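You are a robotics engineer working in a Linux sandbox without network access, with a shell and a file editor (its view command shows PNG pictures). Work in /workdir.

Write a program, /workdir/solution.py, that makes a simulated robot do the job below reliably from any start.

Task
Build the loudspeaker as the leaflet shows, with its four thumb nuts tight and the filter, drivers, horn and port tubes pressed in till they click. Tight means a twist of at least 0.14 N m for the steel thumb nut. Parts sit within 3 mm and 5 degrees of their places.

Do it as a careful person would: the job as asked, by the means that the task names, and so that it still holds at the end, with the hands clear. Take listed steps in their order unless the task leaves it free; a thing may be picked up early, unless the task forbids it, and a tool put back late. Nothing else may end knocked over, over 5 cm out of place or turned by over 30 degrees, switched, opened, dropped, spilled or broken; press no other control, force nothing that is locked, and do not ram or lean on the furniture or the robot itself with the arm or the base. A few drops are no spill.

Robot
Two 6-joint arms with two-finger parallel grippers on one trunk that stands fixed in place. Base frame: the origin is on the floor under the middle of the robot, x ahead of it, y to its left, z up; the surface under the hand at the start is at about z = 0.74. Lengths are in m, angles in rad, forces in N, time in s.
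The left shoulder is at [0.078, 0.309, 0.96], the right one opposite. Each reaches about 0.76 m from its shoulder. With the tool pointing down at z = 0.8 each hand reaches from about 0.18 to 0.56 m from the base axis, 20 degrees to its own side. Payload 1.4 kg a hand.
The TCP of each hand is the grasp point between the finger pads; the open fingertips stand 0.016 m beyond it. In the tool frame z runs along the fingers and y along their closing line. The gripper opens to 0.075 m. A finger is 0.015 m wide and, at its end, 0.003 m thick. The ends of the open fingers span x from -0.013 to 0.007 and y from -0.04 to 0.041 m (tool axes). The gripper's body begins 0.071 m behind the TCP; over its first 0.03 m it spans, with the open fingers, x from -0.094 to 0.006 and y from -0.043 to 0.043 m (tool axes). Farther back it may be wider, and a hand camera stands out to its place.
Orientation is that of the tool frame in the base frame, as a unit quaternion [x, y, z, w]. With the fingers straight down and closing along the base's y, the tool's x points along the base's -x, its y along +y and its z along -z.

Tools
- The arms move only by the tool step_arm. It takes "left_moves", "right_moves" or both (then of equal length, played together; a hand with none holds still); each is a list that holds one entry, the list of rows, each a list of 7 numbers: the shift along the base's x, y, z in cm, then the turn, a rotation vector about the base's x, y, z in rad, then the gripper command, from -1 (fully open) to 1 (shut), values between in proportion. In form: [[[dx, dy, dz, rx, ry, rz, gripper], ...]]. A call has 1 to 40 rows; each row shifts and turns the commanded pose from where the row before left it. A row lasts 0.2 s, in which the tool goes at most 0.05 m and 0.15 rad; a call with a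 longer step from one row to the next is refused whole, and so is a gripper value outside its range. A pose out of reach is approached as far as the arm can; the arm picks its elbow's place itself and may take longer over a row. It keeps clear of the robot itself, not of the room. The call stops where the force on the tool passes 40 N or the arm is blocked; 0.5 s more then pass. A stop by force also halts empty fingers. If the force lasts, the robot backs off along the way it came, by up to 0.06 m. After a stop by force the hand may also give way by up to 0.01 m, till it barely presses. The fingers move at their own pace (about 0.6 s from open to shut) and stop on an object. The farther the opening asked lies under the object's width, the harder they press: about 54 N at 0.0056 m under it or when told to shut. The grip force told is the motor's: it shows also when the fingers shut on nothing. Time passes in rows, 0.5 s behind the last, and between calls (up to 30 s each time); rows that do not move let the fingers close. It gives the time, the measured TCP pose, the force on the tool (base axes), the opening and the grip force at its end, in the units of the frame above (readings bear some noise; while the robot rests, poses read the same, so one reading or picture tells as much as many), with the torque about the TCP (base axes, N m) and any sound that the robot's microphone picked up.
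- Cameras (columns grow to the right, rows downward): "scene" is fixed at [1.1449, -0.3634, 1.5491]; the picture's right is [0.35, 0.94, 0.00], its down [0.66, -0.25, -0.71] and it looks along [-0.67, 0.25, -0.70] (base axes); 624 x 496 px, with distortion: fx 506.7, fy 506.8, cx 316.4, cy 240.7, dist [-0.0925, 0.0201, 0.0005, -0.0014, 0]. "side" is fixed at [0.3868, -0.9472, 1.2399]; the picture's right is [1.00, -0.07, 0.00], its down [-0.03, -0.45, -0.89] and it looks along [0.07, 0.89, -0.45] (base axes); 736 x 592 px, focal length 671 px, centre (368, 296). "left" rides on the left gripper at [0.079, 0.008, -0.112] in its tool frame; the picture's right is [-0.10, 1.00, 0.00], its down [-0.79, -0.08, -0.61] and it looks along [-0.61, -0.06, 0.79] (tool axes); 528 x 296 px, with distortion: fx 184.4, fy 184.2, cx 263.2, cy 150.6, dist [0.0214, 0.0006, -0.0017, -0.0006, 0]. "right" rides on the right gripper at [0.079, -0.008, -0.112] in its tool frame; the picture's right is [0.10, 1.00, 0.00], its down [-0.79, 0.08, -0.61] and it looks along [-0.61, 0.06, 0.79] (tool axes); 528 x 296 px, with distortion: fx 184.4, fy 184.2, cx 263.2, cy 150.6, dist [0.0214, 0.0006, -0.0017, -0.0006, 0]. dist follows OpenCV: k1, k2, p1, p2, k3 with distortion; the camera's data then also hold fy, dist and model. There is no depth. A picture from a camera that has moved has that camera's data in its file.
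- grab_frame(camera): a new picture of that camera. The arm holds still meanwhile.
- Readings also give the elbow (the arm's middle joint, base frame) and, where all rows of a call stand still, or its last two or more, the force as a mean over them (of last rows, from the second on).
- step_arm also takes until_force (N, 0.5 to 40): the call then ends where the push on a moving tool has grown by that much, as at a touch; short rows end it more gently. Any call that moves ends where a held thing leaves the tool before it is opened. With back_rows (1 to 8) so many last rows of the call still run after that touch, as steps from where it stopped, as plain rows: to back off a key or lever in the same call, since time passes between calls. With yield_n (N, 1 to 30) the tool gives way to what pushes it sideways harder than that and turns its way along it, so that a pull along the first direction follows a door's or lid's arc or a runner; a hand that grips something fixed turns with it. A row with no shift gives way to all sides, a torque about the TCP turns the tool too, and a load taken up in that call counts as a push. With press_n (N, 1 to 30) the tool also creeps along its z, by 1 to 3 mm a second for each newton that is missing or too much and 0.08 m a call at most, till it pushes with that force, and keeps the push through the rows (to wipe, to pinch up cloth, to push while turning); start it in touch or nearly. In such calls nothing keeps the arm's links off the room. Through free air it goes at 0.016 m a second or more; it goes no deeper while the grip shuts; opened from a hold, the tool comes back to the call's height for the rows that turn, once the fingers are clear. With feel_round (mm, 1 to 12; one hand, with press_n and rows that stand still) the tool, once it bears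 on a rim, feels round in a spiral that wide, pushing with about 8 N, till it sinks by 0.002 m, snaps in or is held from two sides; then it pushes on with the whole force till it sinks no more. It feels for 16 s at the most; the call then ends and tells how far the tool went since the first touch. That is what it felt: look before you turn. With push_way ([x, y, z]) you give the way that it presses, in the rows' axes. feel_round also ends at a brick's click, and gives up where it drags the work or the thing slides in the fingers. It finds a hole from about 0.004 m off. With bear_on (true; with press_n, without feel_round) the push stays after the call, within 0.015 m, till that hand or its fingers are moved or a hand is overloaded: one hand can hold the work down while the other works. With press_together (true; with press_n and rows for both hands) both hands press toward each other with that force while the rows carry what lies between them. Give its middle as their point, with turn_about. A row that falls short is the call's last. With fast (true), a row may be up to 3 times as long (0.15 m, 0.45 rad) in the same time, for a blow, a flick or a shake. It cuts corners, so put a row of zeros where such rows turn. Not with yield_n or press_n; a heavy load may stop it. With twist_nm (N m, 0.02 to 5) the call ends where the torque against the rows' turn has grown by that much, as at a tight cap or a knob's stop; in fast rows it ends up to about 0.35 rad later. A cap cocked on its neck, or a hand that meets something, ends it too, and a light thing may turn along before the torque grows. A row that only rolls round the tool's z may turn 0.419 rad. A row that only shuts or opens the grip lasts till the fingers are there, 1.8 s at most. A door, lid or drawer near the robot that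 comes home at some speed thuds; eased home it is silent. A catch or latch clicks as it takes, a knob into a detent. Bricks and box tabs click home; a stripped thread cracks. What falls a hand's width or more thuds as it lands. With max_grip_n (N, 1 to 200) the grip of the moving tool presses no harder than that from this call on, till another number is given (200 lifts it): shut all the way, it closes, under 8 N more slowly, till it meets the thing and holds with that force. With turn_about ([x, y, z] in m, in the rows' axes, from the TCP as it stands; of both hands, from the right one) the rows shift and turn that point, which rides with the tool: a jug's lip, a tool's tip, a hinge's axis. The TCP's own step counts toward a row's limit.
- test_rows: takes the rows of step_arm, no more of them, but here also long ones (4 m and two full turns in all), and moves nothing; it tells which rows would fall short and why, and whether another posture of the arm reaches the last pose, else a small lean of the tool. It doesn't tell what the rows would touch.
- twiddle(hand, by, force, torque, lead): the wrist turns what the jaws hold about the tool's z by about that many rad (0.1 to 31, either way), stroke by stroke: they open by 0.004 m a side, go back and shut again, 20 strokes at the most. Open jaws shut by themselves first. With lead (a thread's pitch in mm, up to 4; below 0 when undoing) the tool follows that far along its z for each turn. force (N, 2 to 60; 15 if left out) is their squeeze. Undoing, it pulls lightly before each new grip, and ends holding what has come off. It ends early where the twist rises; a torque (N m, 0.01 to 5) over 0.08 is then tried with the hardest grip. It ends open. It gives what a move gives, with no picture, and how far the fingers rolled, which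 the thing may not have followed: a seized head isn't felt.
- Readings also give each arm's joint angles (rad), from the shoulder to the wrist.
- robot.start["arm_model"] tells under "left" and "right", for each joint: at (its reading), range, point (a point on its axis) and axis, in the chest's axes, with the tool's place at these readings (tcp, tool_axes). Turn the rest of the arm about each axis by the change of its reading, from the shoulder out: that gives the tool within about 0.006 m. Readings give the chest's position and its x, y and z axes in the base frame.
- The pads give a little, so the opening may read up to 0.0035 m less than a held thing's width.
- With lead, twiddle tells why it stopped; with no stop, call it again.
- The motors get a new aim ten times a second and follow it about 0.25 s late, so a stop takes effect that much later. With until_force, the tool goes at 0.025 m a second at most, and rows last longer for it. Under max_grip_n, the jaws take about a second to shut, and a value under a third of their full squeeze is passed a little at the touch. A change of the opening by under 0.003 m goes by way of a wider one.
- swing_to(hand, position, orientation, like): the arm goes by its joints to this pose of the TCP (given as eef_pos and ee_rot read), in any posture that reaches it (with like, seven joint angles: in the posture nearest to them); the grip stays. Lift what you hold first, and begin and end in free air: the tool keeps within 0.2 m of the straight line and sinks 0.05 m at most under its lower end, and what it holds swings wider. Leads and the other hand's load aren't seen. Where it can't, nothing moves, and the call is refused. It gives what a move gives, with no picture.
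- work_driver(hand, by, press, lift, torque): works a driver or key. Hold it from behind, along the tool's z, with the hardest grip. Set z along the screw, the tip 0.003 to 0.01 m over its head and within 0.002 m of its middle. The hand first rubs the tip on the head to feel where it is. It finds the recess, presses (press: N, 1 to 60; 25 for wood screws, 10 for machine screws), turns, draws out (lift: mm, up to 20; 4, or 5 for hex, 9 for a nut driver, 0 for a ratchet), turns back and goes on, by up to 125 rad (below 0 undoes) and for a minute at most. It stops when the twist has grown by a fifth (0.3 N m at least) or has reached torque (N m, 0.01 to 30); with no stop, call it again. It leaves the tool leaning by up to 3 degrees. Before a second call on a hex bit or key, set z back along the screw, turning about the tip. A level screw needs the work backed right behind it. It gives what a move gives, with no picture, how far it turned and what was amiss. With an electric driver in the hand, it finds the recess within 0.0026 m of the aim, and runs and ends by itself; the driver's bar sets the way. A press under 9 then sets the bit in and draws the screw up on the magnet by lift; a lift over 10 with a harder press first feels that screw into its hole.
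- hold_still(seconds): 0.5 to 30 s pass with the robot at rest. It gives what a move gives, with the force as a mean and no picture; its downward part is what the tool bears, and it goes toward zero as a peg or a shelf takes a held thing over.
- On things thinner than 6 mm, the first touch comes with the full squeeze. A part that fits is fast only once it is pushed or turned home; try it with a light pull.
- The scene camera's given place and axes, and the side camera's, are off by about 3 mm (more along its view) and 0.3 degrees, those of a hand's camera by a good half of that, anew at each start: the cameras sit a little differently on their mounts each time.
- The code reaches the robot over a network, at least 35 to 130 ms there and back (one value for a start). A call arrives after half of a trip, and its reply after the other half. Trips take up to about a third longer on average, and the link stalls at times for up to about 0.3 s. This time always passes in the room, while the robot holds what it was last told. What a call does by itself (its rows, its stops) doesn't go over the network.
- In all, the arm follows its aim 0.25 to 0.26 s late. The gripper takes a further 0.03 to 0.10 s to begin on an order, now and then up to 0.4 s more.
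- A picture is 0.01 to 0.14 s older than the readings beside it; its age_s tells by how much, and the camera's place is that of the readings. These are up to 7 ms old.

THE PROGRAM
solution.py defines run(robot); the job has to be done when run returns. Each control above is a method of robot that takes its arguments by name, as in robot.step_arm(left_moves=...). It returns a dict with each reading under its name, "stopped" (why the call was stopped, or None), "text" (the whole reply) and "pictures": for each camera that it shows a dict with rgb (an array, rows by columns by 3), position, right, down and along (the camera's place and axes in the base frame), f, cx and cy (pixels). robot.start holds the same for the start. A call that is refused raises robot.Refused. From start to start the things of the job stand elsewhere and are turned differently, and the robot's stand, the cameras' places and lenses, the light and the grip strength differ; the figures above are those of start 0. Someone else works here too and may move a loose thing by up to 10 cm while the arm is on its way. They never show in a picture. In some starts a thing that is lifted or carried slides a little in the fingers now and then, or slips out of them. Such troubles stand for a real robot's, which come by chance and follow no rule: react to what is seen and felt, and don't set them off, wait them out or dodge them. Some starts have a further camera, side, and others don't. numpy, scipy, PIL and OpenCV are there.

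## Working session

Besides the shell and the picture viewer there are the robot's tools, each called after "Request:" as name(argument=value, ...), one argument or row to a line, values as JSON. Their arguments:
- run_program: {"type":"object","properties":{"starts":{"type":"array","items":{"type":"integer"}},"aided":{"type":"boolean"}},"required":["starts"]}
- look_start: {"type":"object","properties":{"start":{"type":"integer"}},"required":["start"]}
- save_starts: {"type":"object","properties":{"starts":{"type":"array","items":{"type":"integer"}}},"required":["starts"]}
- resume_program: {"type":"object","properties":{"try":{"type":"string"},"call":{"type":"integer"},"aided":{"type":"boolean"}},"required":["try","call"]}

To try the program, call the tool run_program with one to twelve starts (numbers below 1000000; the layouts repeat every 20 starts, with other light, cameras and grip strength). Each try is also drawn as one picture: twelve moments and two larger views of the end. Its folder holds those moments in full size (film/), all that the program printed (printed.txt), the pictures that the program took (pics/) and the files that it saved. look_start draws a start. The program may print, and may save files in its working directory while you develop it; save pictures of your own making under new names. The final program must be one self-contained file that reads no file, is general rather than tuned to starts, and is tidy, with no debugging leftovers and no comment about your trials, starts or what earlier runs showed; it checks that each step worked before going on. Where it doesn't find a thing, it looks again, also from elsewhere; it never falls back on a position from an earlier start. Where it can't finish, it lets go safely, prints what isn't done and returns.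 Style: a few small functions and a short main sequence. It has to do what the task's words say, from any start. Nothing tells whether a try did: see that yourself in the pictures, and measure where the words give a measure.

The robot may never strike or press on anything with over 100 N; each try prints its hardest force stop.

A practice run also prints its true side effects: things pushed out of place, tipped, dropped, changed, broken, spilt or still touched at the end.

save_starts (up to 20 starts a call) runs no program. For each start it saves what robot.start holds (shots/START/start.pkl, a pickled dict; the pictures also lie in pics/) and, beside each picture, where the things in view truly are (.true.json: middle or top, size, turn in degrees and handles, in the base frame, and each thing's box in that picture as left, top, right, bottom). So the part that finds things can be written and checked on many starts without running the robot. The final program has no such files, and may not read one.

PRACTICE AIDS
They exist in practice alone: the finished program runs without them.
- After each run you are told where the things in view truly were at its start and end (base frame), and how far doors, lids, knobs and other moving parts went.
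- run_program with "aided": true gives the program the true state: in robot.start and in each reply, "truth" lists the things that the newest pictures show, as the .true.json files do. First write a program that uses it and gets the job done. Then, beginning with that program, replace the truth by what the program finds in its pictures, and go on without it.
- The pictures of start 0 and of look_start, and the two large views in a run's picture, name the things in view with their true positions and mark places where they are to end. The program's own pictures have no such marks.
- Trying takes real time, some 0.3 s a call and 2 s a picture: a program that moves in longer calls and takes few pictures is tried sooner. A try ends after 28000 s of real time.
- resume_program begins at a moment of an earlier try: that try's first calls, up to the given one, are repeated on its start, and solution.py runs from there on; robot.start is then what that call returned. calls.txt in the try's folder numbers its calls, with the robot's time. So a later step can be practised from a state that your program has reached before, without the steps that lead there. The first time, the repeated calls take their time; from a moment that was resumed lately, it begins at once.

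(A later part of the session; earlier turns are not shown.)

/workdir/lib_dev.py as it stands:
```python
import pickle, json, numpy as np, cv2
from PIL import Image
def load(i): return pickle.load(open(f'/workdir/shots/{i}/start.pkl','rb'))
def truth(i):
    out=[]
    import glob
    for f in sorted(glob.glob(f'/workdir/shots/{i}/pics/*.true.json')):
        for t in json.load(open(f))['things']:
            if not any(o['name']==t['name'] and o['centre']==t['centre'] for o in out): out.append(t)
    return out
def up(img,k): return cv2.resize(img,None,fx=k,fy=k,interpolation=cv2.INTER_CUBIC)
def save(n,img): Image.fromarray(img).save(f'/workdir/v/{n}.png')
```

View /workdir/v/a.png

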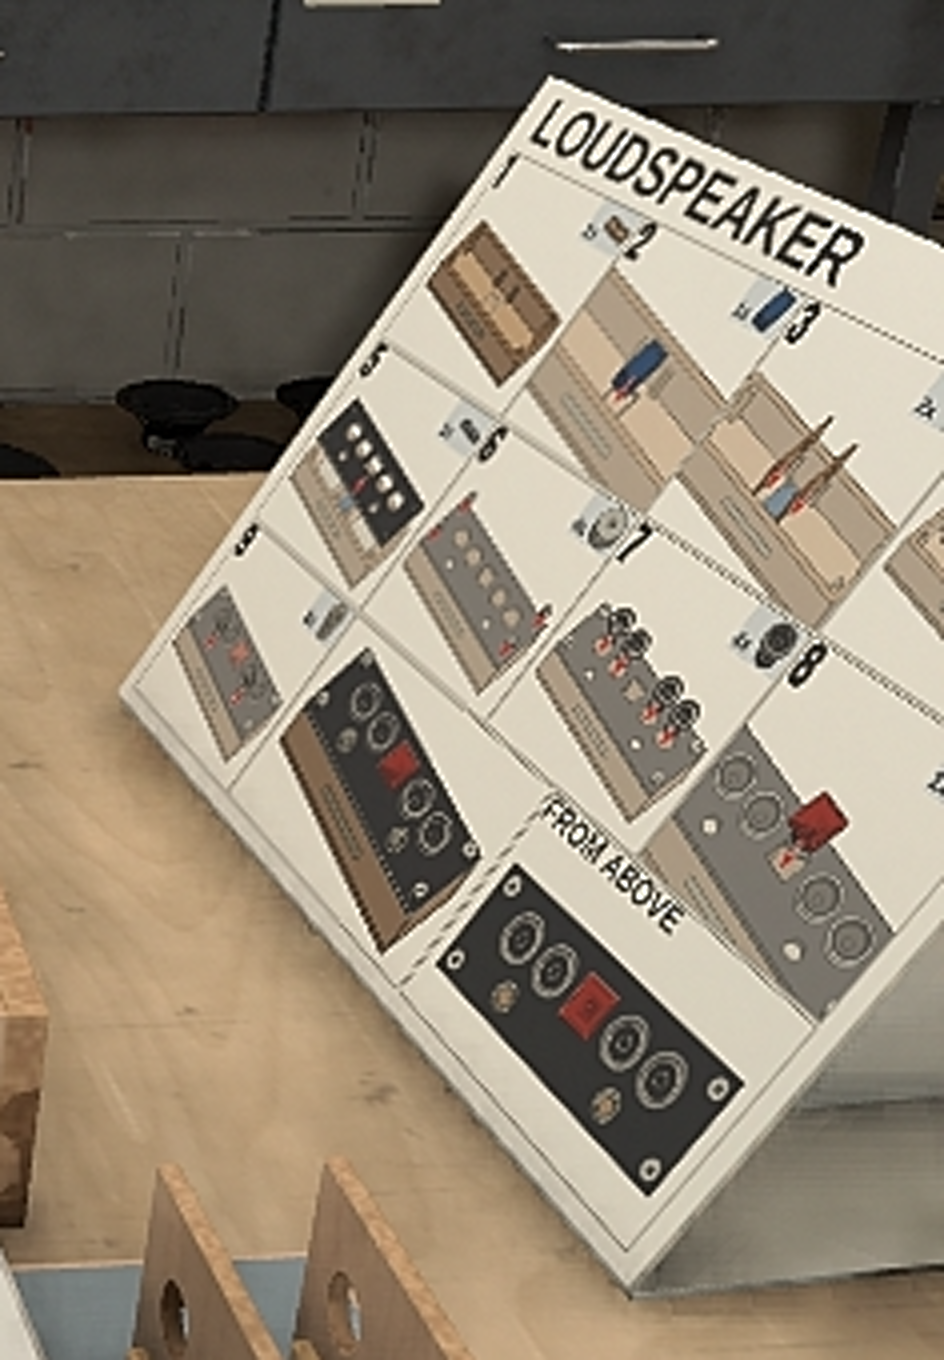

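View /workdir/v/b.png

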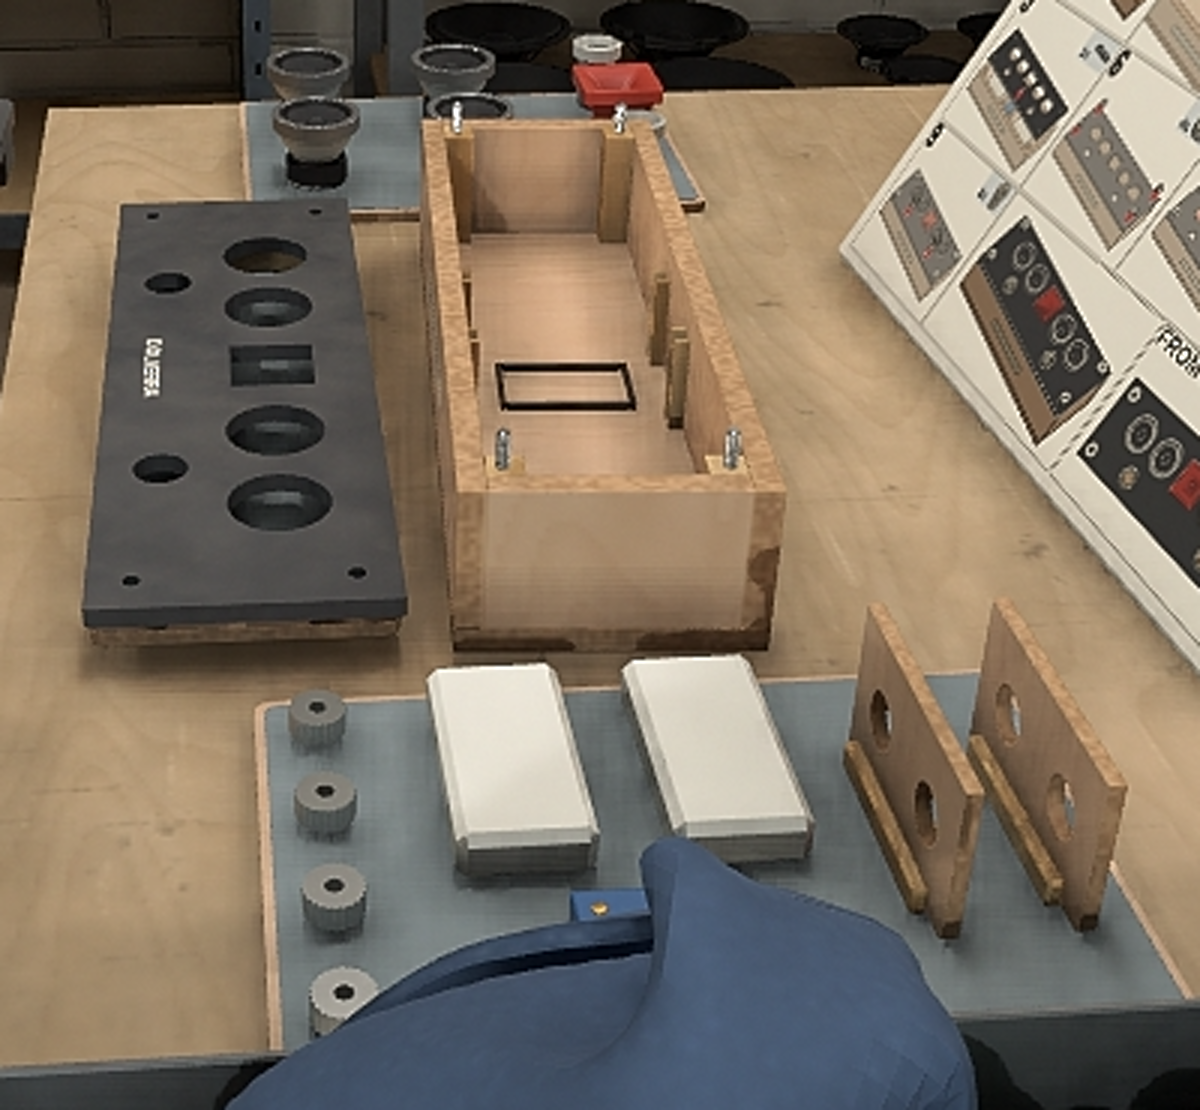

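View /workdir/v/c.png

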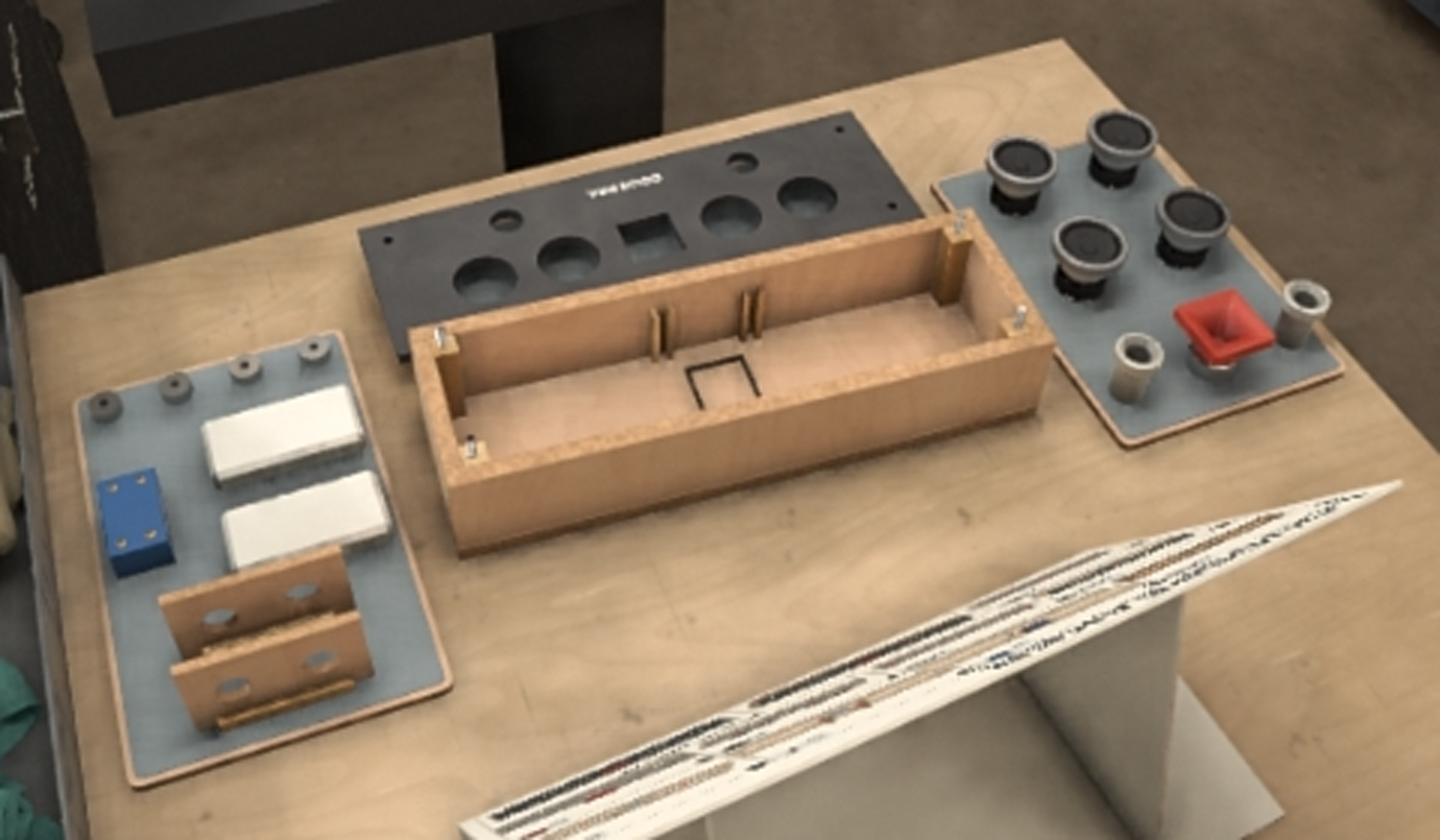

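```bash
cd /workdir; python3 -c "
from lib_dev import *
for i in range(20):
    T=truth(i)
    def g(n): return [(t['centre'][:2],t['yaw']) for t in T if n in t['name']]
    print(i,'cab',g('cabinet'),'baf',g('baffle'),'filt',g('filter'),'horn',g('horn'),'nut',g('nut')[:1],'brace',g('brace'), 'pad',g('pad'), set(t['name'] for t in T)-set(t['name'] for t in truth(0)))
for k in range(2):
  ims=[load(i)['pictures']['scene']['rgb'][130:460,60:624] for i in range(k*10,k*10+10)]
  ims+= [ims[0]*0]*2
  save(f'm{k}',np.vstack([np.hstack(ims[j*3:j*3+3]) for j in range(4)]))
for i in range(20):
    p=load(i)['pictures']
    print(i,[(c,p[c]['position'].round(3).tolist(),p[c]['rgb'].shape[:2],round(p[c]['f'],1)) for c in ('scene','side')],p['left']['f'],p['left']['rgb'].shape,p['right']['f'])
"
```

```text
0 cab [([0.557, -0.08], -94.0)] baf [([0.396, -0.081], -91.0)] filt [([0.525, -0.469], -90.0)] horn [([0.645, 0.25], -90.0)] nut [([0.419, -0.333], -90.0)] brace [([0.623, -0.405], -90.0), ([0.67, -0.405], -90.0)] pad [([0.563, -0.368], -90.0), ([0.487, -0.368], -90.0)] set()
1 cab [([0.545, -0.083], -90.0)] baf [([0.389, -0.074], -91.0)] filt [([0.525, -0.469], -90.0)] horn [([0.667, 0.242], -90.0)] nut [([0.419, -0.333], -90.0)] brace [([0.623, -0.405], -90.0), ([0.67, -0.405], -90.0)] pad [([0.563, -0.368], -90.0), ([0.487, -0.368], -90.0)] set()
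2 cab [([0.543, -0.075], -94.0)] baf [([0.383, -0.08], -90.0)] filt [([0.525, -0.469], -90.0)] horn [([0.645, 0.25], -90.0)] nut [([0.419, -0.333], -90.0)] brace [([0.623, -0.405], -90.0), ([0.67, -0.405], -90.0)] pad [([0.563, -0.368], -90.0), ([0.487, -0.368], -90.0)] set()
3 cab [([0.544, -0.078], -93.0)] baf [([0.383, -0.08], -90.0)] filt [([0.525, -0.469], -90.0)] horn [([0.642, 0.246], -89.0)] nut [([0.419, -0.333], -90.0)] brace [([0.623, -0.405], -90.0), ([0.67, -0.405], -90.0)] pad [([0.563, -0.368], -90.0), ([0.487, -0.368], -90.0)] set()
4 cab [([0.559, -0.07], -85.0)] baf [([0.384, -0.089], -89.0)] filt [([0.525, -0.469], -90.0)] horn [([0.645, 0.25], -90.0)] nut [([0.419, -0.333], -90.0)] brace [([0.623, -0.405], -90.0), ([0.67, -0.405], -90.0)] pad [([0.563, -0.368], -90.0), ([0.487, -0.368], -90.0)] set()
5 cab [([0.543, -0.07], -93.0)] baf [([0.379, -0.093], -90.0)] filt [([0.525, -0.469], -90.0)] horn [([0.634, 0.246], -90.0)] nut [([0.419, -0.333], -90.0)] brace [([0.623, -0.405], -90.0), ([0.67, -0.405], -90.0)] pad [([0.563, -0.368], -90.0), ([0.487, -0.368], -90.0)] set()
6 cab [([0.553, -0.068], -91.0)] baf [([0.384, -0.078], -92.0)] filt [([0.525, -0.469], -90.0)] horn [([0.645, 0.25], -90.0)] nut [([0.419, -0.333], -90.0)] brace [([0.623, -0.405], -90.0), ([0.67, -0.405], -90.0)] pad [([0.563, -0.368], -90.0), ([0.487, -0.368], -90.0)] set()
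7 cab [([0.541, -0.073], -90.0)] baf [([0.383, -0.08], -90.0)] filt [([0.524, -0.474], -89.0)] horn [([0.653, 0.245], -91.0)] nut [([0.414, -0.34], -89.0)] brace [([0.62, -0.407], -89.0), ([0.667, -0.406], -89.0)] pad [([0.559, -0.372], -89.0), ([0.483, -0.374], -89.0)] set()
8 cab [([0.542, -0.073], -90.0)] baf [([0.39, -0.077], -89.0)] filt [([0.525, -0.469], -90.0)] horn [([0.645, 0.25], -90.0)] nut [([0.419, -0.333], -90.0)] brace [([0.623, -0.405], -90.0), ([0.67, -0.405], -90.0)] pad [([0.563, -0.368], -90.0), ([0.487, -0.368], -90.0)] set()
9 cab [([0.55, -0.08], -90.0)] baf [([0.383, -0.08], -90.0)] filt [([0.525, -0.469], -90.0)] horn [([0.645, 0.25], -90.0)] nut [([0.419, -0.333], -90.0)] brace [([0.623, -0.405], -90.0), ([0.67, -0.405], -90.0)] pad [([0.563, -0.368], -90.0), ([0.487, -0.368], -90.0)] set()
10 cab [([0.562, -0.083], -82.0)] baf [([0.383, -0.08], -90.0)] filt [([0.52, -0.468], -91.0)] horn [([0.66, 0.245], -87.0)] nut [([0.415, -0.33], -91.0)] brace [([0.618, -0.405], -91.0), ([0.665, -0.405], -91.0)] pad [([0.559, -0.367], -91.0), ([0.483, -0.366], -91.0)] set()
11 cab [([0.554, -0.075], -95.0)] baf [([0.38, -0.078], -89.0)] filt [([0.525, -0.469], -90.0)] horn [([0.645, 0.25], -90.0)] nut [([0.419, -0.333], -90.0)] brace [([0.623, -0.405], -90.0), ([0.67, -0.405], -90.0)] pad [([0.563, -0.368], -90.0), ([0.487, -0.368], -90.0)] set()
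12 cab [([0.547, -0.082], -87.0)] baf [([0.383, -0.08], -90.0)] filt [([0.525, -0.469], -90.0)] horn [([0.653, 0.238], -90.0)] nut [([0.419, -0.333], -90.0)] brace [([0.623, -0.405], -90.0), ([0.67, -0.405], -90.0)] pad [([0.563, -0.368], -90.0), ([0.487, -0.368], -90.0)] set()
13 cab [([0.536, -0.074], -92.0)] baf [([0.383, -0.08], -90.0)] filt [([0.525, -0.469], -90.0)] horn [([0.645, 0.25], -90.0)] nut [([0.419, -0.333], -90.0)] brace [([0.623, -0.405], -90.0), ([0.67, -0.405], -90.0)] pad [([0.563, -0.368], -90.0), ([0.487, -0.368], -90.0)] set()
14 cab [([0.546, -0.076], -95.0)] baf [([0.38, -0.09], -91.0)] filt [([0.525, -0.469], -90.0)] horn [([0.645, 0.25], -90.0)] nut [([0.419, -0.333], -90.0)] brace [([0.623, -0.405], -90.0), ([0.67, -0.405], -90.0)] pad [([0.563, -0.368], -90.0), ([0.487, -0.368], -90.0)] set()
15 cab [([0.556, -0.077], -83.0)] baf [([0.383, -0.08], -90.0)] filt [([0.525, -0.469], -90.0)] horn [([0.645, 0.25], -90.0)] nut [([0.419, -0.333], -90.0)] brace [([0.623, -0.405], -90.0), ([0.67, -0.405], -90.0)] pad [([0.563, -0.368], -90.0), ([0.487, -0.368], -90.0)] set()
16 cab [([0.55, -0.082], -89.0)] baf [([0.387, -0.085], -90.0)] filt [([0.525, -0.469], -90.0)] horn [([0.635, 0.241], -90.0)] nut [([0.419, -0.333], -90.0)] brace [([0.623, -0.405], -90.0), ([0.67, -0.405], -90.0)] pad [([0.563, -0.368], -90.0), ([0.487, -0.368], -90.0)] set()
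17 cab [([0.553, -0.076], -92.0)] baf [([0.381, -0.076], -90.0)] filt [([0.525, -0.469], -90.0)] horn [([0.645, 0.25], -90.0)] nut [([0.419, -0.333], -90.0)] brace [([0.623, -0.405], -90.0), ([0.67, -0.405], -90.0)] pad [([0.563, -0.368], -90.0), ([0.487, -0.368], -90.0)] set()
18 cab [([0.559, -0.083], -97.0)] baf [([0.383, -0.08], -90.0)] filt [([0.525, -0.469], -90.0)] horn [([0.645, 0.25], -90.0)] nut [([0.419, -0.333], -90.0)] brace [([0.623, -0.405], -90.0), ([0.67, -0.405], -90.0)] pad [([0.563, -0.368], -90.0), ([0.487, -0.368], -90.0)] set()
19 cab [([0.563, -0.069], -95.0)] baf [([0.383, -0.08], -90.0)] filt [([0.525, -0.469], -90.0)] horn [([0.645, 0.25], -90.0)] nut [([0.419, -0.333], -90.0)] brace [([0.623, -0.405], -90.0), ([0.67, -0.405], -90.0)] pad [([0.563, -0.368], -90.0), ([0.487, -0.368], -90.0)] set()
0 [('scene', [1.145, -0.363, 1.549], (496, 624), 506.7), ('side', [0.387, -0.947, 1.24], (592, 736), 670.6)] 184.4 (296, 528, 3) 184.4
1 [('scene', [0.168, -1.044, 1.714], (496, 624), 615.6), ('side', [1.21, -0.528, 1.309], (592, 736), 629.2)] 184.4 (296, 528, 3) 184.4
2 [('scene', [0.124, -0.712, 1.506], (496, 624), 532.9), ('side', [0.744, -0.886, 1.216], (592, 736), 678.3)] 184.4 (296, 528, 3) 184.4
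3 [('scene', [0.01, -0.873, 1.853], (496, 624), 615.6), ('side', [-0.301, -1.044, 1.309], (592, 736), 813.3)] 184.4 (296, 528, 3) 184.4
4 [('scene', [0.428, -0.797, 1.491], (496, 624), 446.3), ('side', [-0.107, -1.152, 1.234], (592, 736), 813.3)] 184.4 (296, 528, 3) 184.4
5 [('scene', [-0.075, -0.576, 1.981], (496, 624), 615.6), ('side', [0.086, -0.828, 1.274], (592, 736), 681.5)] 184.4 (296, 528, 3) 184.4
6 [('scene', [0.254, -1.031, 1.74], (496, 624), 611.5), ('side', [1.242, -0.969, 1.399], (592, 736), 813.3)] 184.4 (296, 528, 3) 184.4
7 [('scene', [0.403, -0.718, 1.616], (496, 624), 435.2), ('side', [0.454, -1.303, 1.283], (592, 736), 813.3)] 184.4 (296, 528, 3) 184.4
8 [('scene', [0.316, -0.676, 1.652], (496, 624), 446.9), ('side', [0.549, -0.981, 1.166], (592, 736), 670.9)] 184.4 (296, 528, 3) 184.4
9 [('scene', [0.356, -0.835, 1.447], (496, 624), 461.0), ('side', [-0.16, -0.741, 1.112], (592, 736), 619.6)] 184.4 (296, 528, 3) 184.4
10 [('scene', [0.675, -0.707, 1.601], (496, 624), 444.7), ('side', [-0.107, 1.572, 1.21], (592, 736), 813.3)] 184.4 (296, 528, 3) 184.4
11 [('scene', [-0.006, -0.69, 1.962], (496, 624), 615.6), ('side', [0.095, -0.876, 1.184], (592, 736), 685.1)] 184.4 (296, 528, 3) 184.4
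12 [('scene', [0.396, 0.587, 1.668], (496, 624), 514.1), ('side', [-0.124, -0.696, 1.237], (592, 736), 604.8)] 184.4 (296, 528, 3) 184.4
13 [('scene', [0.006, -0.66, 1.982], (496, 624), 615.6), ('side', [0.278, -0.909, 1.246], (592, 736), 662.0)] 184.4 (296, 528, 3) 184.4
14 [('scene', [0.322, -0.774, 1.501], (496, 624), 447.4), ('side', [-0.673, 1.136, 1.403], (592, 736), 813.3)] 184.4 (296, 528, 3) 184.4
15 [('scene', [0.143, 1.286, 2.005], (496, 624), 615.6), ('side', [0.123, -0.922, 1.098], (592, 736), 710.0)] 184.4 (296, 528, 3) 184.4
16 [('scene', [0.065, -1.001, 1.738], (496, 624), 615.6), ('side', [0.743, -0.942, 1.119], (592, 736), 642.7)] 184.4 (296, 528, 3) 184.4
17 [('scene', [0.433, -0.77, 1.562], (496, 624), 447.6), ('side', [0.084, -1.219, 1.345], (592, 736), 813.3)] 184.4 (296, 528, 3) 184.4
18 [('scene', [0.342, -0.873, 1.412], (496, 624), 482.2), ('side', [-0.514, 0.821, 1.179], (592, 736), 813.3)] 184.4 (296, 528, 3) 184.4
19 [('scene', [0.39, -0.861, 1.392], (496, 624), 493.5), ('side', [-0.263, -1.042, 1.277], (592, 736), 813.3)] 184.4 (296, 528, 3) 184.4
```

View /workdir/v/m0.png

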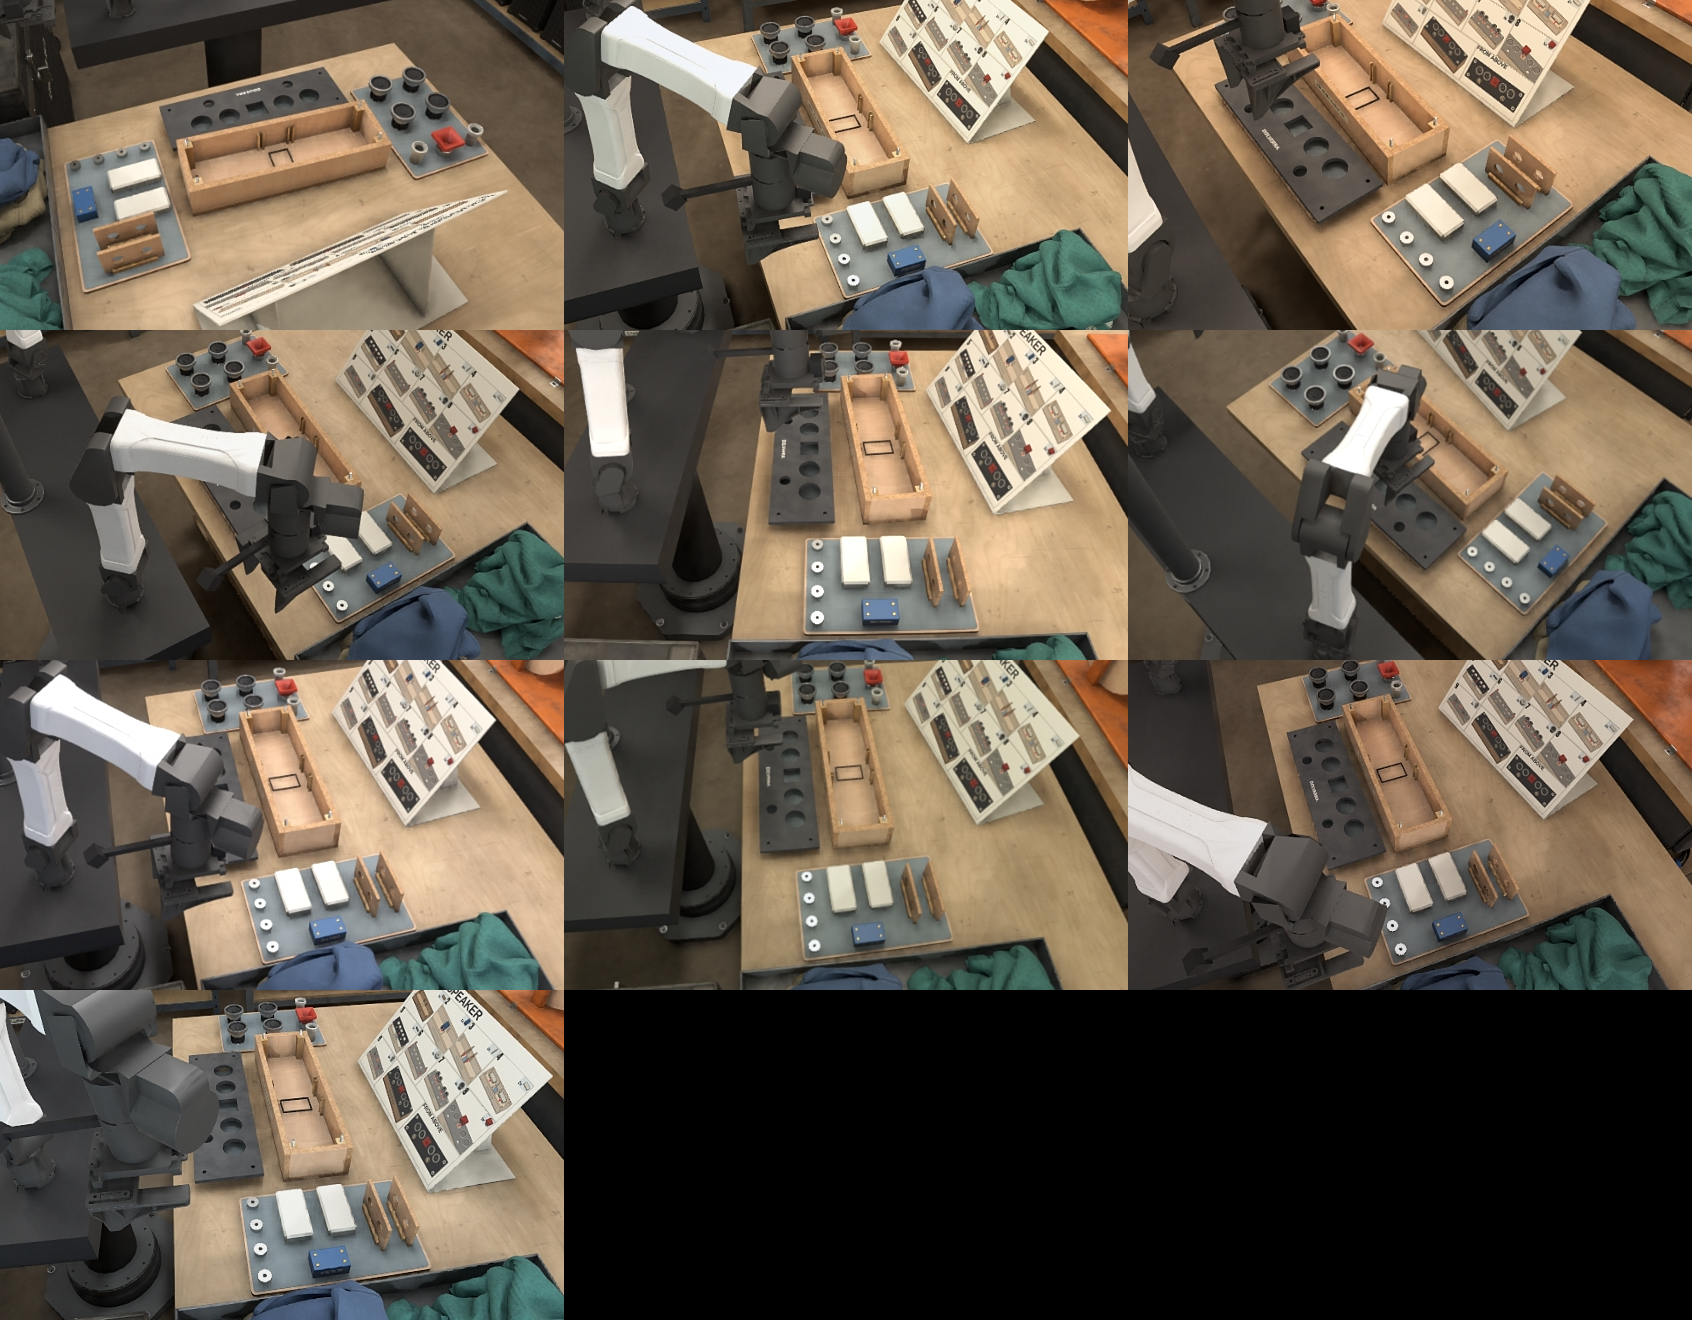

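View /workdir/v/m1.png

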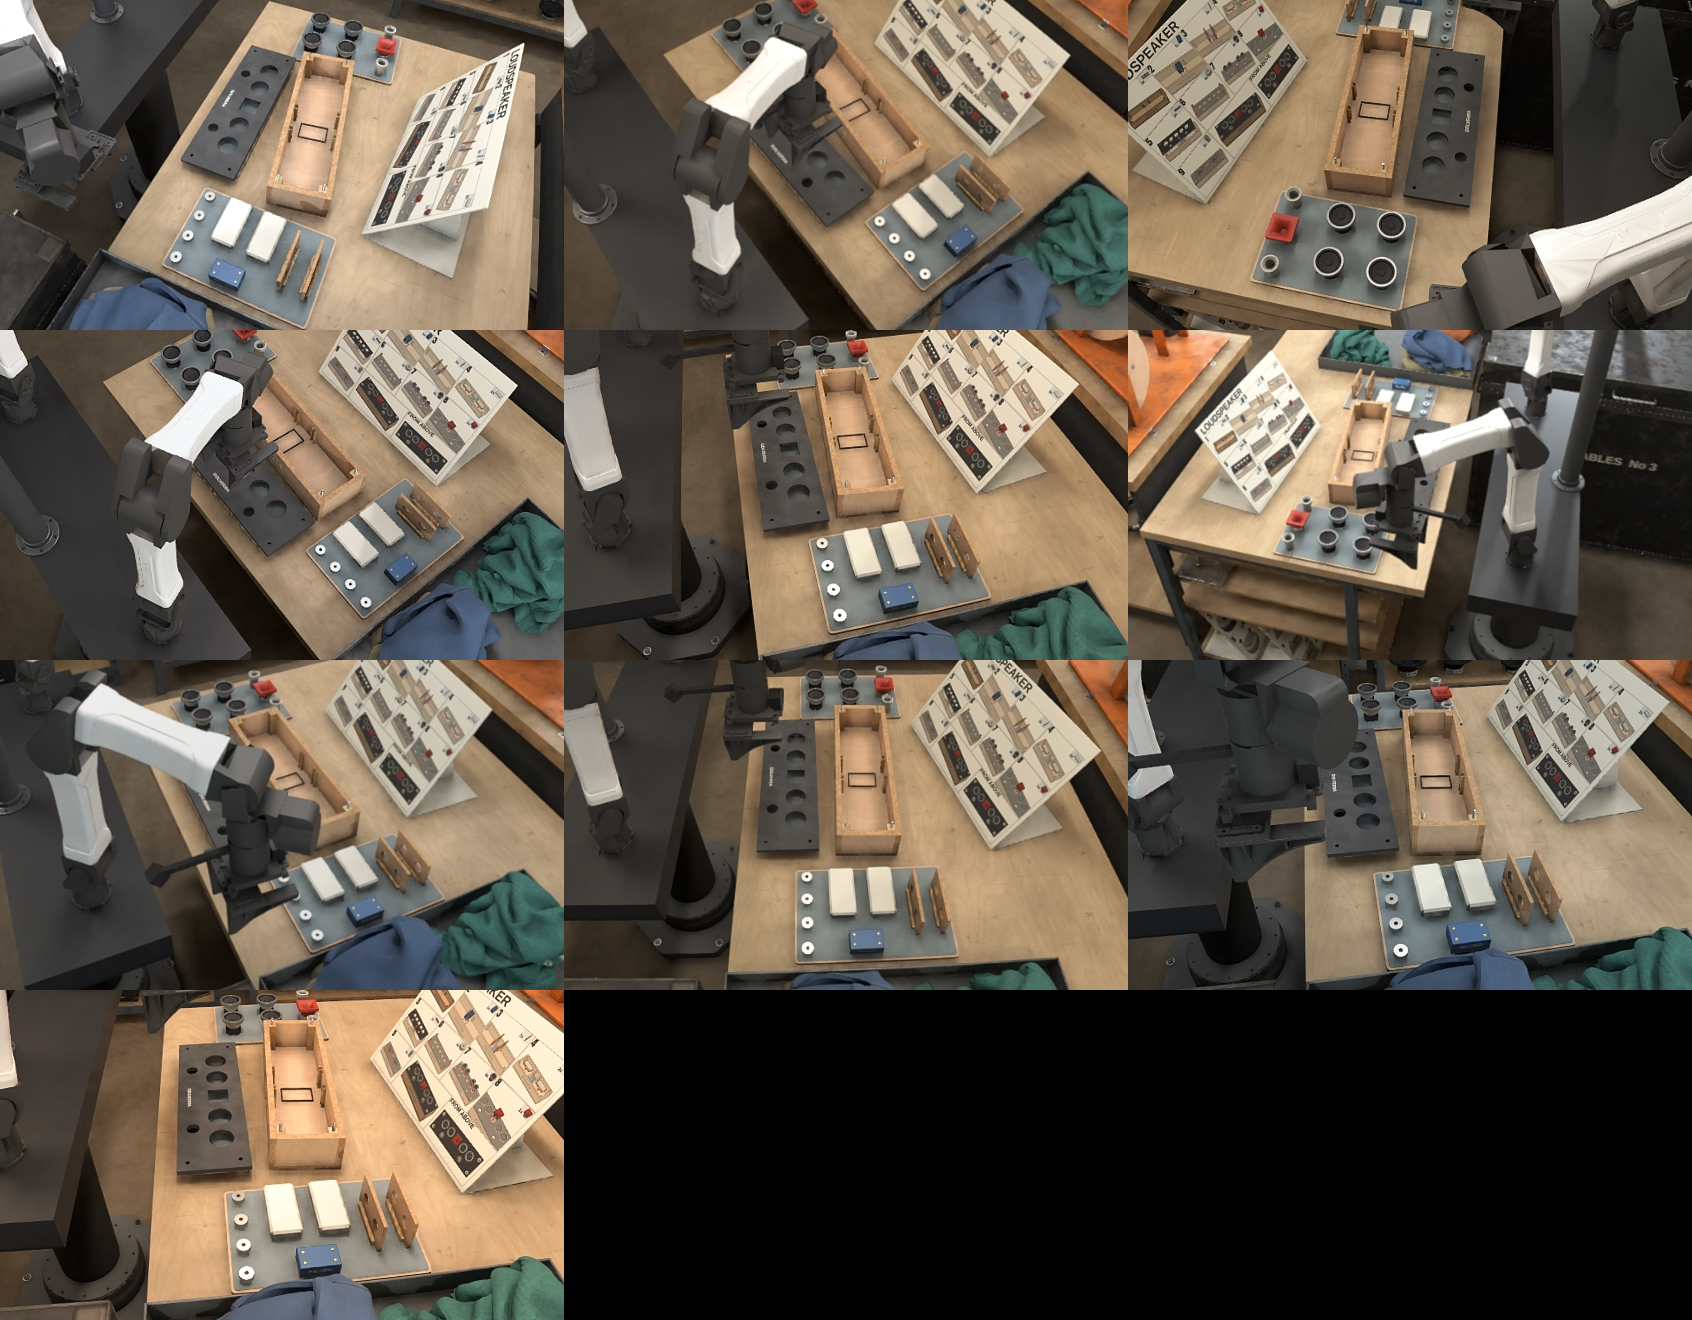

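```bash
cd /workdir; cat > solution.py <<'E'
import numpy as np, pickle, os, time, sys
from scipy.spatial.transform import Rotation as Rot
def run(robot):
    print(os.getcwd(), os.listdir('.'), os.path.exists('/workdir/lib_dev.py'), os.cpu_count(), [a for a in dir(robot) if a[0]!='_'])
    log=[]
    last=robot.start
    print(last.keys())
    def pose(h): return np.array(last[h+'_eef_pos']), Rot.from_quat(last[h+'_ee_rot'])
    def go(h,p,R,g=-1):
        nonlocal last
        p0,R0=pose(h)
        d=np.array(p)-p0; w=(R*R0.inv()).as_rotvec()
        n=int(max(np.linalg.norm(d)/0.03,np.linalg.norm(w)/0.1))+1
        t=time.time()
        last=robot.step_arm(**{h+'_moves':[[list(d*100/n)+list(w/n)+[g]]*n]})
        print('GO',h,p,n,time.time()-t,list(last.get('pictures',{})),last.keys())
        print(last['text'])
    def pic(c):
        t=time.time()
        r=robot.grab_frame(camera=c)
        print('PIC',time.time()-t,r.keys(),r['text'])
        log.append((c,r['pictures'][c],{k:v for k,v in last.items() if k!='pictures'}, r.get('truth')))
    D=Rot.from_quat([0,1,0,0])
    go('right',[0.45,-0.2,1.0],D); pic('right')
    go('right',[0.62,-0.15,1.02],Rot.from_euler('y',-0.4)*D); pic('right')
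    go('right',[0.66,-0.15,0.93],Rot.from_euler('y',-0.4)*D); pic('right')
    go('right',[0.55,-0.08,0.90],D); pic('right')
    go('right',[0.55,-0.4,0.88],D); pic('right')
    go('left',[0.55,0.25,0.88],D); pic('left')
    go('left',[0.62,0.05,1.02],Rot.from_euler('y',-0.4)*D); pic('left')
    pic('scene'); pic('side')
    pickle.dump(log,open('log.pkl','wb'))
E
```

```text
(no output)
```

Request:
run_program(
  starts=[0],
  aided=true,
)

```text
start 0: the program ran to its end; ended at 11 s after 16 calls; force stops 0; side effects: none; picture: runs/002_start0/film.png
truly, at the start (base frame, m): plywood speaker cabinet middle [0.557, -0.08, 0.787], turned -94.0 degrees; plywood brace middle [0.623, -0.405, 0.78], turned -90.0 degrees; felt pad middle [0.563, -0.368, 0.758], turned -90.0 degrees; plywood brace middle [0.67, -0.405, 0.78], turned -90.0 degrees; felt pad middle [0.487, -0.368, 0.758], turned -90.0 degrees; speaker baffle middle [0.396, -0.081, 0.768], turned -91.0 degrees; filter module middle [0.525, -0.469, 0.761], turned -90.0 degrees; steel thumb nut middle [0.419, -0.333, 0.754], turned -90.0 degrees; steel thumb nut middle [0.419, -0.381, 0.754], turned -90.0 degrees; steel thumb nut middle [0.419, -0.429, 0.754], turned -90.0 degrees; steel thumb nut middle [0.419, -0.477, 0.754], turned -90.0 degrees; cone driver middle [0.45, 0.205, 0.77], turned -90.0 degrees; cone driver middle [0.45, 0.295, 0.77], turned -90.0 degrees; cone driver middle [0.545, 0.205, 0.77], turned -90.0 degrees; cone driver middle [0.545, 0.295, 0.77], turned -90.0 degrees; treble horn middle [0.645, 0.25, 0.77], turned -90.0 degrees
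truly, at the end (base frame, m): plywood speaker cabinet middle [0.557, -0.08, 0.787], turned -94.0 degrees; plywood brace middle [0.623, -0.405, 0.78], turned -90.0 degrees; felt pad middle [0.563, -0.368, 0.758], turned -90.0 degrees; plywood brace middle [0.67, -0.405, 0.78], turned -90.0 degrees; felt pad middle [0.487, -0.368, 0.758], turned -90.0 degrees; speaker baffle middle [0.396, -0.081, 0.768], turned -91.0 degrees; filter module middle [0.525, -0.469, 0.761], turned -90.0 degrees; steel thumb nut middle [0.419, -0.333, 0.754], turned -90.0 degrees; steel thumb nut middle [0.419, -0.381, 0.754], turned -90.0 degrees; steel thumb nut middle [0.419, -0.429, 0.754], turned -90.0 degrees; steel thumb nut middle [0.419, -0.477, 0.754], turned -90.0 degrees; cone driver middle [0.45, 0.205, 0.77], turned -90.0 degrees; cone driver middle [0.45, 0.295, 0.77], turned -90.0 degrees; cone driver middle [0.545, 0.205, 0.77], turned -90.0 degrees; cone driver middle [0.545, 0.295, 0.77], turned -90.0 degrees; treble horn middle [0.645, 0.25, 0.77], turned -90.0 degrees
ow: [0.3166, 0.2868, 1.0743]
left hand out of reach, approached as far as the arm can: row 11 (row 11: joint 4 at its end (1 is at the shoulder); short by 0.011 m and 0.0 rad)
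right_eef_pos: [0.5249, -0.2815, 0.9301]
right_ee_rot: [0.003, 0.999, -0.004, 0.049]
right_contact_force: [-2.3, 0.8, 0.1]
right_moment: [-0.01, -0.01, -0.01]
right_gripper_width: 0.075
right_grip_force: 0.1
right_joint angles: [0.04, 1.021, 0.0, 0.483, 1.538, 1.583, 0.044]
right_elbow: [0.3046, -0.2916, 1.1022]
left joints allow a turn about the tool's z of: [2.094, -1.92]
chest position: [0.0001, -0.0, 0.9601]
chest axes: [[1.0, 0.0, 0.0], [0.0, 1.0, 0.0], [0.0, 0.0, 1.0]]
PIC 1.5047614574432373 dict_keys(['stopped', 'text', 'taken', 'truth', 'pictures']) taken
GO left [0.62, 0.05, 1.02] 10 0.9202954769134521 [] dict_keys(['stopped', 'text', 'clock', 'left_eef_pos', 'left_ee_rot', 'left_contact_force', 'left_moment', 'left_gripper_width', 'left_grip_force', 'left_joint angles', 'left_elbow', 'left hand out of reach, approached as far as the arm can', 'right_eef_pos', 'right_ee_rot', 'right_contact_force', 'right_moment', 'right_gripper_width', 'right_grip_force', 'right_joint angles', 'right_elbow', "left joints allow a turn about the tool's z of", 'chest position', 'chest axes', 'truth', 'pictures'])
clock: 11.2
left_eef_pos: [0.5227, 0.2644, 0.8965]
left_ee_rot: [0.001, 1.0, 0.0, 0.016]
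left_contact_force: [5.6, -0.4, 1.2]
left_moment: [-0.03, 0.06, 0.0]
left_gripper_width: 0.0751
left_grip_force: 0.0
left_joint angles: [0.072, 1.1, 0.0, 0.48, 1.532, 1.573, 0.068]
left_elbow: [0.3143, 0.282, 1.0824]
left hand out of reach, approached as far as the arm can: row 1 (row 1: joint 4 at its end (1 is at the shoulder); short by 0.019 m and 0.017 rad)
right_eef_pos: [0.5249, -0.2815, 0.9301]
right_ee_rot: [0.002, 0.999, -0.004, 0.049]
right_contact_force: [-2.8, -0.1, -0.3]
right_moment: [-0.03, 0.01, -0.03]
right_gripper_width: 0.075
right_grip_force: 0.0
right_joint angles: [0.04, 1.023, 0.0, 0.483, 1.539, 1.583, 0.044]
right_elbow: [0.3046, -0.2916, 1.1022]
left joints allow a turn about the tool's z of: [2.094, -1.92]
chest position: [0.0001, -0.0, 0.9601]
chest axes: [[1.0, 0.0, 0.0], [0.0, 1.0, 0.0], [0.0, 0.0, 1.0]]
PIC 0.8483870029449463 dict_keys(['stopped', 'text', 'taken', 'truth', 'pictures']) taken
PIC 1.2544469833374023 dict_keys(['stopped', 'text', 'taken', 'truth', 'pictures']) taken
PIC 1.163398265838623 dict_keys(['stopped', 'text', 'taken', 'truth', 'pictures']) taken
```

```bash
cd /workdir; ls -R runs | head -60; cat runs/002_start0/calls.txt | cut -c1-200; cut -c1-420 runs/002_start0/printed.txt | grep -v -E "^(left_(con|mom|gri|elb)|chest|right_(elb|gri|mom))" | head -70
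```

```text
runs:
002_start0

runs/002_start0:
calls.txt
film
film.png
log.pkl
pics
printed.txt
solution.py

runs/002_start0/film:
00_0s.png
01_0s.png
02_5s.png
03_5s.png
04_5s.png
05_10s.png
06_10s.png
07_11s.png
08_11s.png
09_11s.png
10_11s.png
11_11s.png

runs/002_start0/pics:
000_left.json
000_left.png
000_right.json
000_right.png
000_scene.json
000_scene.png
000_side.json
000_side.png
002_right.json
002_right.png
004_right.json
004_right.png
007_right.json
007_right.png
009_right.json
009_right.png
011_right.json
011_right.png
014_left.json
014_left.png
016_left.json
016_left.png
017_scene.json
017_scene.png
018_side.json
018_side.png
1 3.0 s step_arm
2 3.1 s grab_frame
3 3.9 s step_arm
4 3.9 s grab_frame
5 5.3 s step_arm
6 5.3 s grab_frame
7 6.1 s step_arm
8 6.2 s grab_frame
9 7.5 s step_arm
10 7.6 s grab_frame
11 10.3 s step_arm
12 10.4 s grab_frame
13 11.2 s step_arm
14 11.2 s grab_frame
15 11.3 s grab_frame
16 11.4 s grab_frame
/workdir/runs/002_start0 ['.link', 'solution.py', 'printed.txt', 'pics'] True 2 ['Refused', 'start']
dict_keys(['stopped', 'text', 'clock', 'left_eef_pos', 'left_ee_rot', 'left_contact_force', 'left_moment', 'left_gripper_width', 'left_grip_force', 'left_joint angles', 'left_elbow', 'right_eef_pos', 'right_ee_rot', 'right_contact_force', 'right_moment', 'right_gripper_width', 'right_grip_force', 'right_joint angles', 'right_elbow', 'chest position', 'chest axes', 'truth', 'pictures', 'arm_model'])
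GO right [0.45, -0.2, 1.0] 13 3.799934148788452 [] dict_keys(['stopped', 'text', 'clock', 'left_eef_pos', 'left_ee_rot', 'left_contact_force', 'left_moment', 'left_gripper_width', 'left_grip_force', 'left_joint angles', 'left_elbow', 'right_eef_pos', 'right_ee_rot', 'right_contact_force', 'right_moment', 'right_gripper_width', 'right_grip_force', 'right_joint angles', 'right_elbow', 'right hand out of reach, approach
clock: 3.0
left_eef_pos: [0.283, 0.4336, 1.0034]
left_ee_rot: [-0.002, 1.0, 0.008, 0.002]
left_joint angles: [-0.457, 0.094, 0.0, 1.634, 1.405, 1.583, -0.454]
right_eef_pos: [0.4164, -0.2443, 0.9974]
right_ee_rot: [0.0, 1.0, 0.001, 0.004]
right_contact_force: [-3.9, -1.1, -1.8]
right_joint angles: [0.138, 0.539, 0.0, 1.065, 1.531, 1.571, 0.138]
right hand out of reach, approached as far as the arm can: row 12 (row 12: joint 4 at its end (1 is at the shoulder); short by 0.027 m and 0.0 rad)
right joints allow a turn about the tool's z of: [1.92, -2.269]
PIC 1.2848668098449707 dict_keys(['stopped', 'text', 'taken', 'truth', 'pictures']) taken
GO right [0.62, -0.15, 1.02] 8 1.147667407989502 [] dict_keys(['stopped', 'text', 'clock', 'left_eef_pos', 'left_ee_rot', 'left_contact_force', 'left_moment', 'left_gripper_width', 'left_grip_force', 'left_joint angles', 'left_elbow', 'right_eef_pos', 'right_ee_rot', 'right_contact_force', 'right_moment', 'right_gripper_width', 'right_grip_force', 'right_joint angles', 'right_elbow', 'right hand out of reach, approac
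clock: 3.9
left_eef_pos: [0.283, 0.4335, 1.0034]
left_ee_rot: [-0.002, 1.0, 0.008, 0.002]
left_joint angles: [-0.457, 0.094, 0.0, 1.634, 1.405, 1.583, -0.454]
right_eef_pos: [0.4317, -0.2374, 0.9989]
right_ee_rot: [-0.002, 1.0, 0.004, 0.02]
right_contact_force: [-5.7, -2.2, -3.0]
right_joint angles: [0.15, 0.585, 0.0, 0.984, 1.532, 1.571, 0.147]
right hand out of reach, approached as far as the arm can: row 1 (row 1: joint 4 at its end (1 is at the shoulder); short by 0.011 m and 0.017 rad)
right joints allow a turn about the tool's z of: [1.92, -2.269]
PIC 1.1471786499023438 dict_keys(['stopped', 'text', 'taken', 'truth', 'pictures']) taken
GO right [0.66, -0.15, 0.93] 9 1.9035553932189941 [] dict_keys(['stopped', 'text', 'clock', 'left_eef_pos', 'left_ee_rot', 'left_contact_force', 'left_moment', 'left_gripper_width', 'left_grip_force', 'left_joint angles', 'left_elbow', 'right_eef_pos', 'right_ee_rot', 'right_contact_force', 'right_moment', 'right_gripper_width', 'right_grip_force', 'right_joint angles', 'right_elbow', 'right hand out of reach, approa
clock: 5.3
left_eef_pos: [0.283, 0.4336, 1.0034]
left_ee_rot: [-0.002, 1.0, 0.008, 0.002]
left_joint angles: [-0.457, 0.094, 0.0, 1.634, 1.405, 1.583, -0.454]
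right_eef_pos: [0.5076, -0.2081, 0.9732]
right_ee_rot: [-0.002, 0.997, 0.0, 0.082]
right_contact_force: [-4.3, -1.0, -1.7]
right_joint angles: [0.195, 0.901, 0.0, 0.529, 1.55, 1.602, 0.19]
right hand out of reach, approached as far as the arm can: row 4 (row 4: joint 4 at its end (1 is at the shoulder); short by 0.028 m and 0.035 rad)
right joints allow a turn about the tool's z of: [1.92, -2.269]
PIC 1.795581579208374 dict_keys(['stopped', 'text', 'taken', 'truth', 'pictures']) taken
GO right [0.55, -0.08, 0.9] 6 0.9556944370269775 [] dict_keys(['stopped', 'text', 'clock', 'left_eef_pos', 'left_ee_rot', 'left_contact_force', 'left_moment', 'left_gripper_width', 'left_grip_force', 'left_joint angles', 'left_elbow', 'right_eef_pos', 'right_ee_rot', 'right_contact_force', 'right_moment', 'right_gripper_width', 'right_grip_force', 'right_joint angles', 'right_elbow', 'right hand out of reach, approac
clock: 6.1
left_eef_pos: [0.283, 0.4336, 1.0034]
left_ee_rot: [-0.002, 1.0, 0.008, 0.002]
left_joint angles: [-0.457, 0.094, 0.0, 1.634, 1.405, 1.583, -0.454]
right_eef_pos: [0.5095, -0.2018, 0.9703]
right_ee_rot: [-0.002, 0.996, 0.0, 0.086]
right_contact_force: [0.4, -0.2, 1.0]
right_joint angles: [0.208, 0.901, 0.0, 0.541, 1.531, 1.604, 0.201]
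right hand out of reach, approached as far as the arm can: row 1 (row 1: joint 4 at its end (1 is at the shoulder); short by 0.017 m and 0.017 rad)
right joints allow a turn about the tool's z of: [1.92, -2.269]
PIC 0.9128522872924805 dict_keys(['stopped', 'text', 'taken', 'truth', 'pictures']) taken
GO right [0.55, -0.4, 0.88] 8 1.4447615146636963 [] dict_keys(['stopped', 'text', 'clock', 'left_eef_pos', 'left_ee_rot', 'left_contact_force', 'left_moment', 'left_gripper_width', 'left_grip_force', 'left_joint angles', 'left_elbow', 'right_eef_pos', 'right_ee_rot', 'right_contact_force', 'right_moment', 'right_gripper_width', 'right_grip_force', 'right_joint angles', 'right_elbow', 'right hand out of reach, approac
clock: 7.5
left_eef_pos: [0.283, 0.4335, 1.0034]
left_ee_rot: [-0.002, 1.0, 0.008, 0.002]
left_joint angles: [-0.457, 0.094, 0.0, 1.634, 1.405, 1.583, -0.454]
right_eef_pos: [0.5249, -0.2813, 0.9303]
right_ee_rot: [0.002, 0.999, -0.004, 0.049]
right_contact_force: [-1.1, -0.1, 0.1]
right_joint angles: [0.04, 1.021, 0.0, 0.485, 1.538, 1.583, 0.044]
right hand out of reach, approached as far as the arm can: row 4 (row 4: joint 4 at its end (1 is at the shoulder); short by 0.019 m and 0.017 rad)
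right joints allow a turn about the tool's z of: [2.094, -2.094]
PIC 1.0379564762115479 dict_keys(['stopped', 'text', 'taken', 'truth', 'pictures']) taken
GO left [0.55, 0.25, 0.88] 12 2.545328140258789 [] dict_keys(['stopped', 'text', 'clock', 'left_eef_pos', 'left_ee_rot', 'left_contact_force', 'left_moment', 'left_gripper_width', 'left_grip_force', 'left_joint angles', 'left_elbow', 'left hand out of reach, approached as far as the arm can', 'right_eef_pos', 'right_ee_rot', 'right_contact_force', 'right_moment', 'right_gripper_width', 'right_grip_force', 'right_join
clock: 10.3
left_eef_pos: [0.5152, 0.2734, 0.8913]
left_ee_rot: [0.0, 1.0, 0.002, -0.007]
left_joint angles: [0.054, 1.115, 0.0, 0.476, 1.564, 1.574, 0.054]
left hand out of reach, approached as far as the arm can: row 11 (row 11: joint 4 at its end (1 is at the shoulder); short by 0.011 m and 0.0 rad)
right_eef_pos: [0.5249, -0.2815, 0.9301]
right_ee_rot: [0.003, 0.999, -0.004, 0.049]
```

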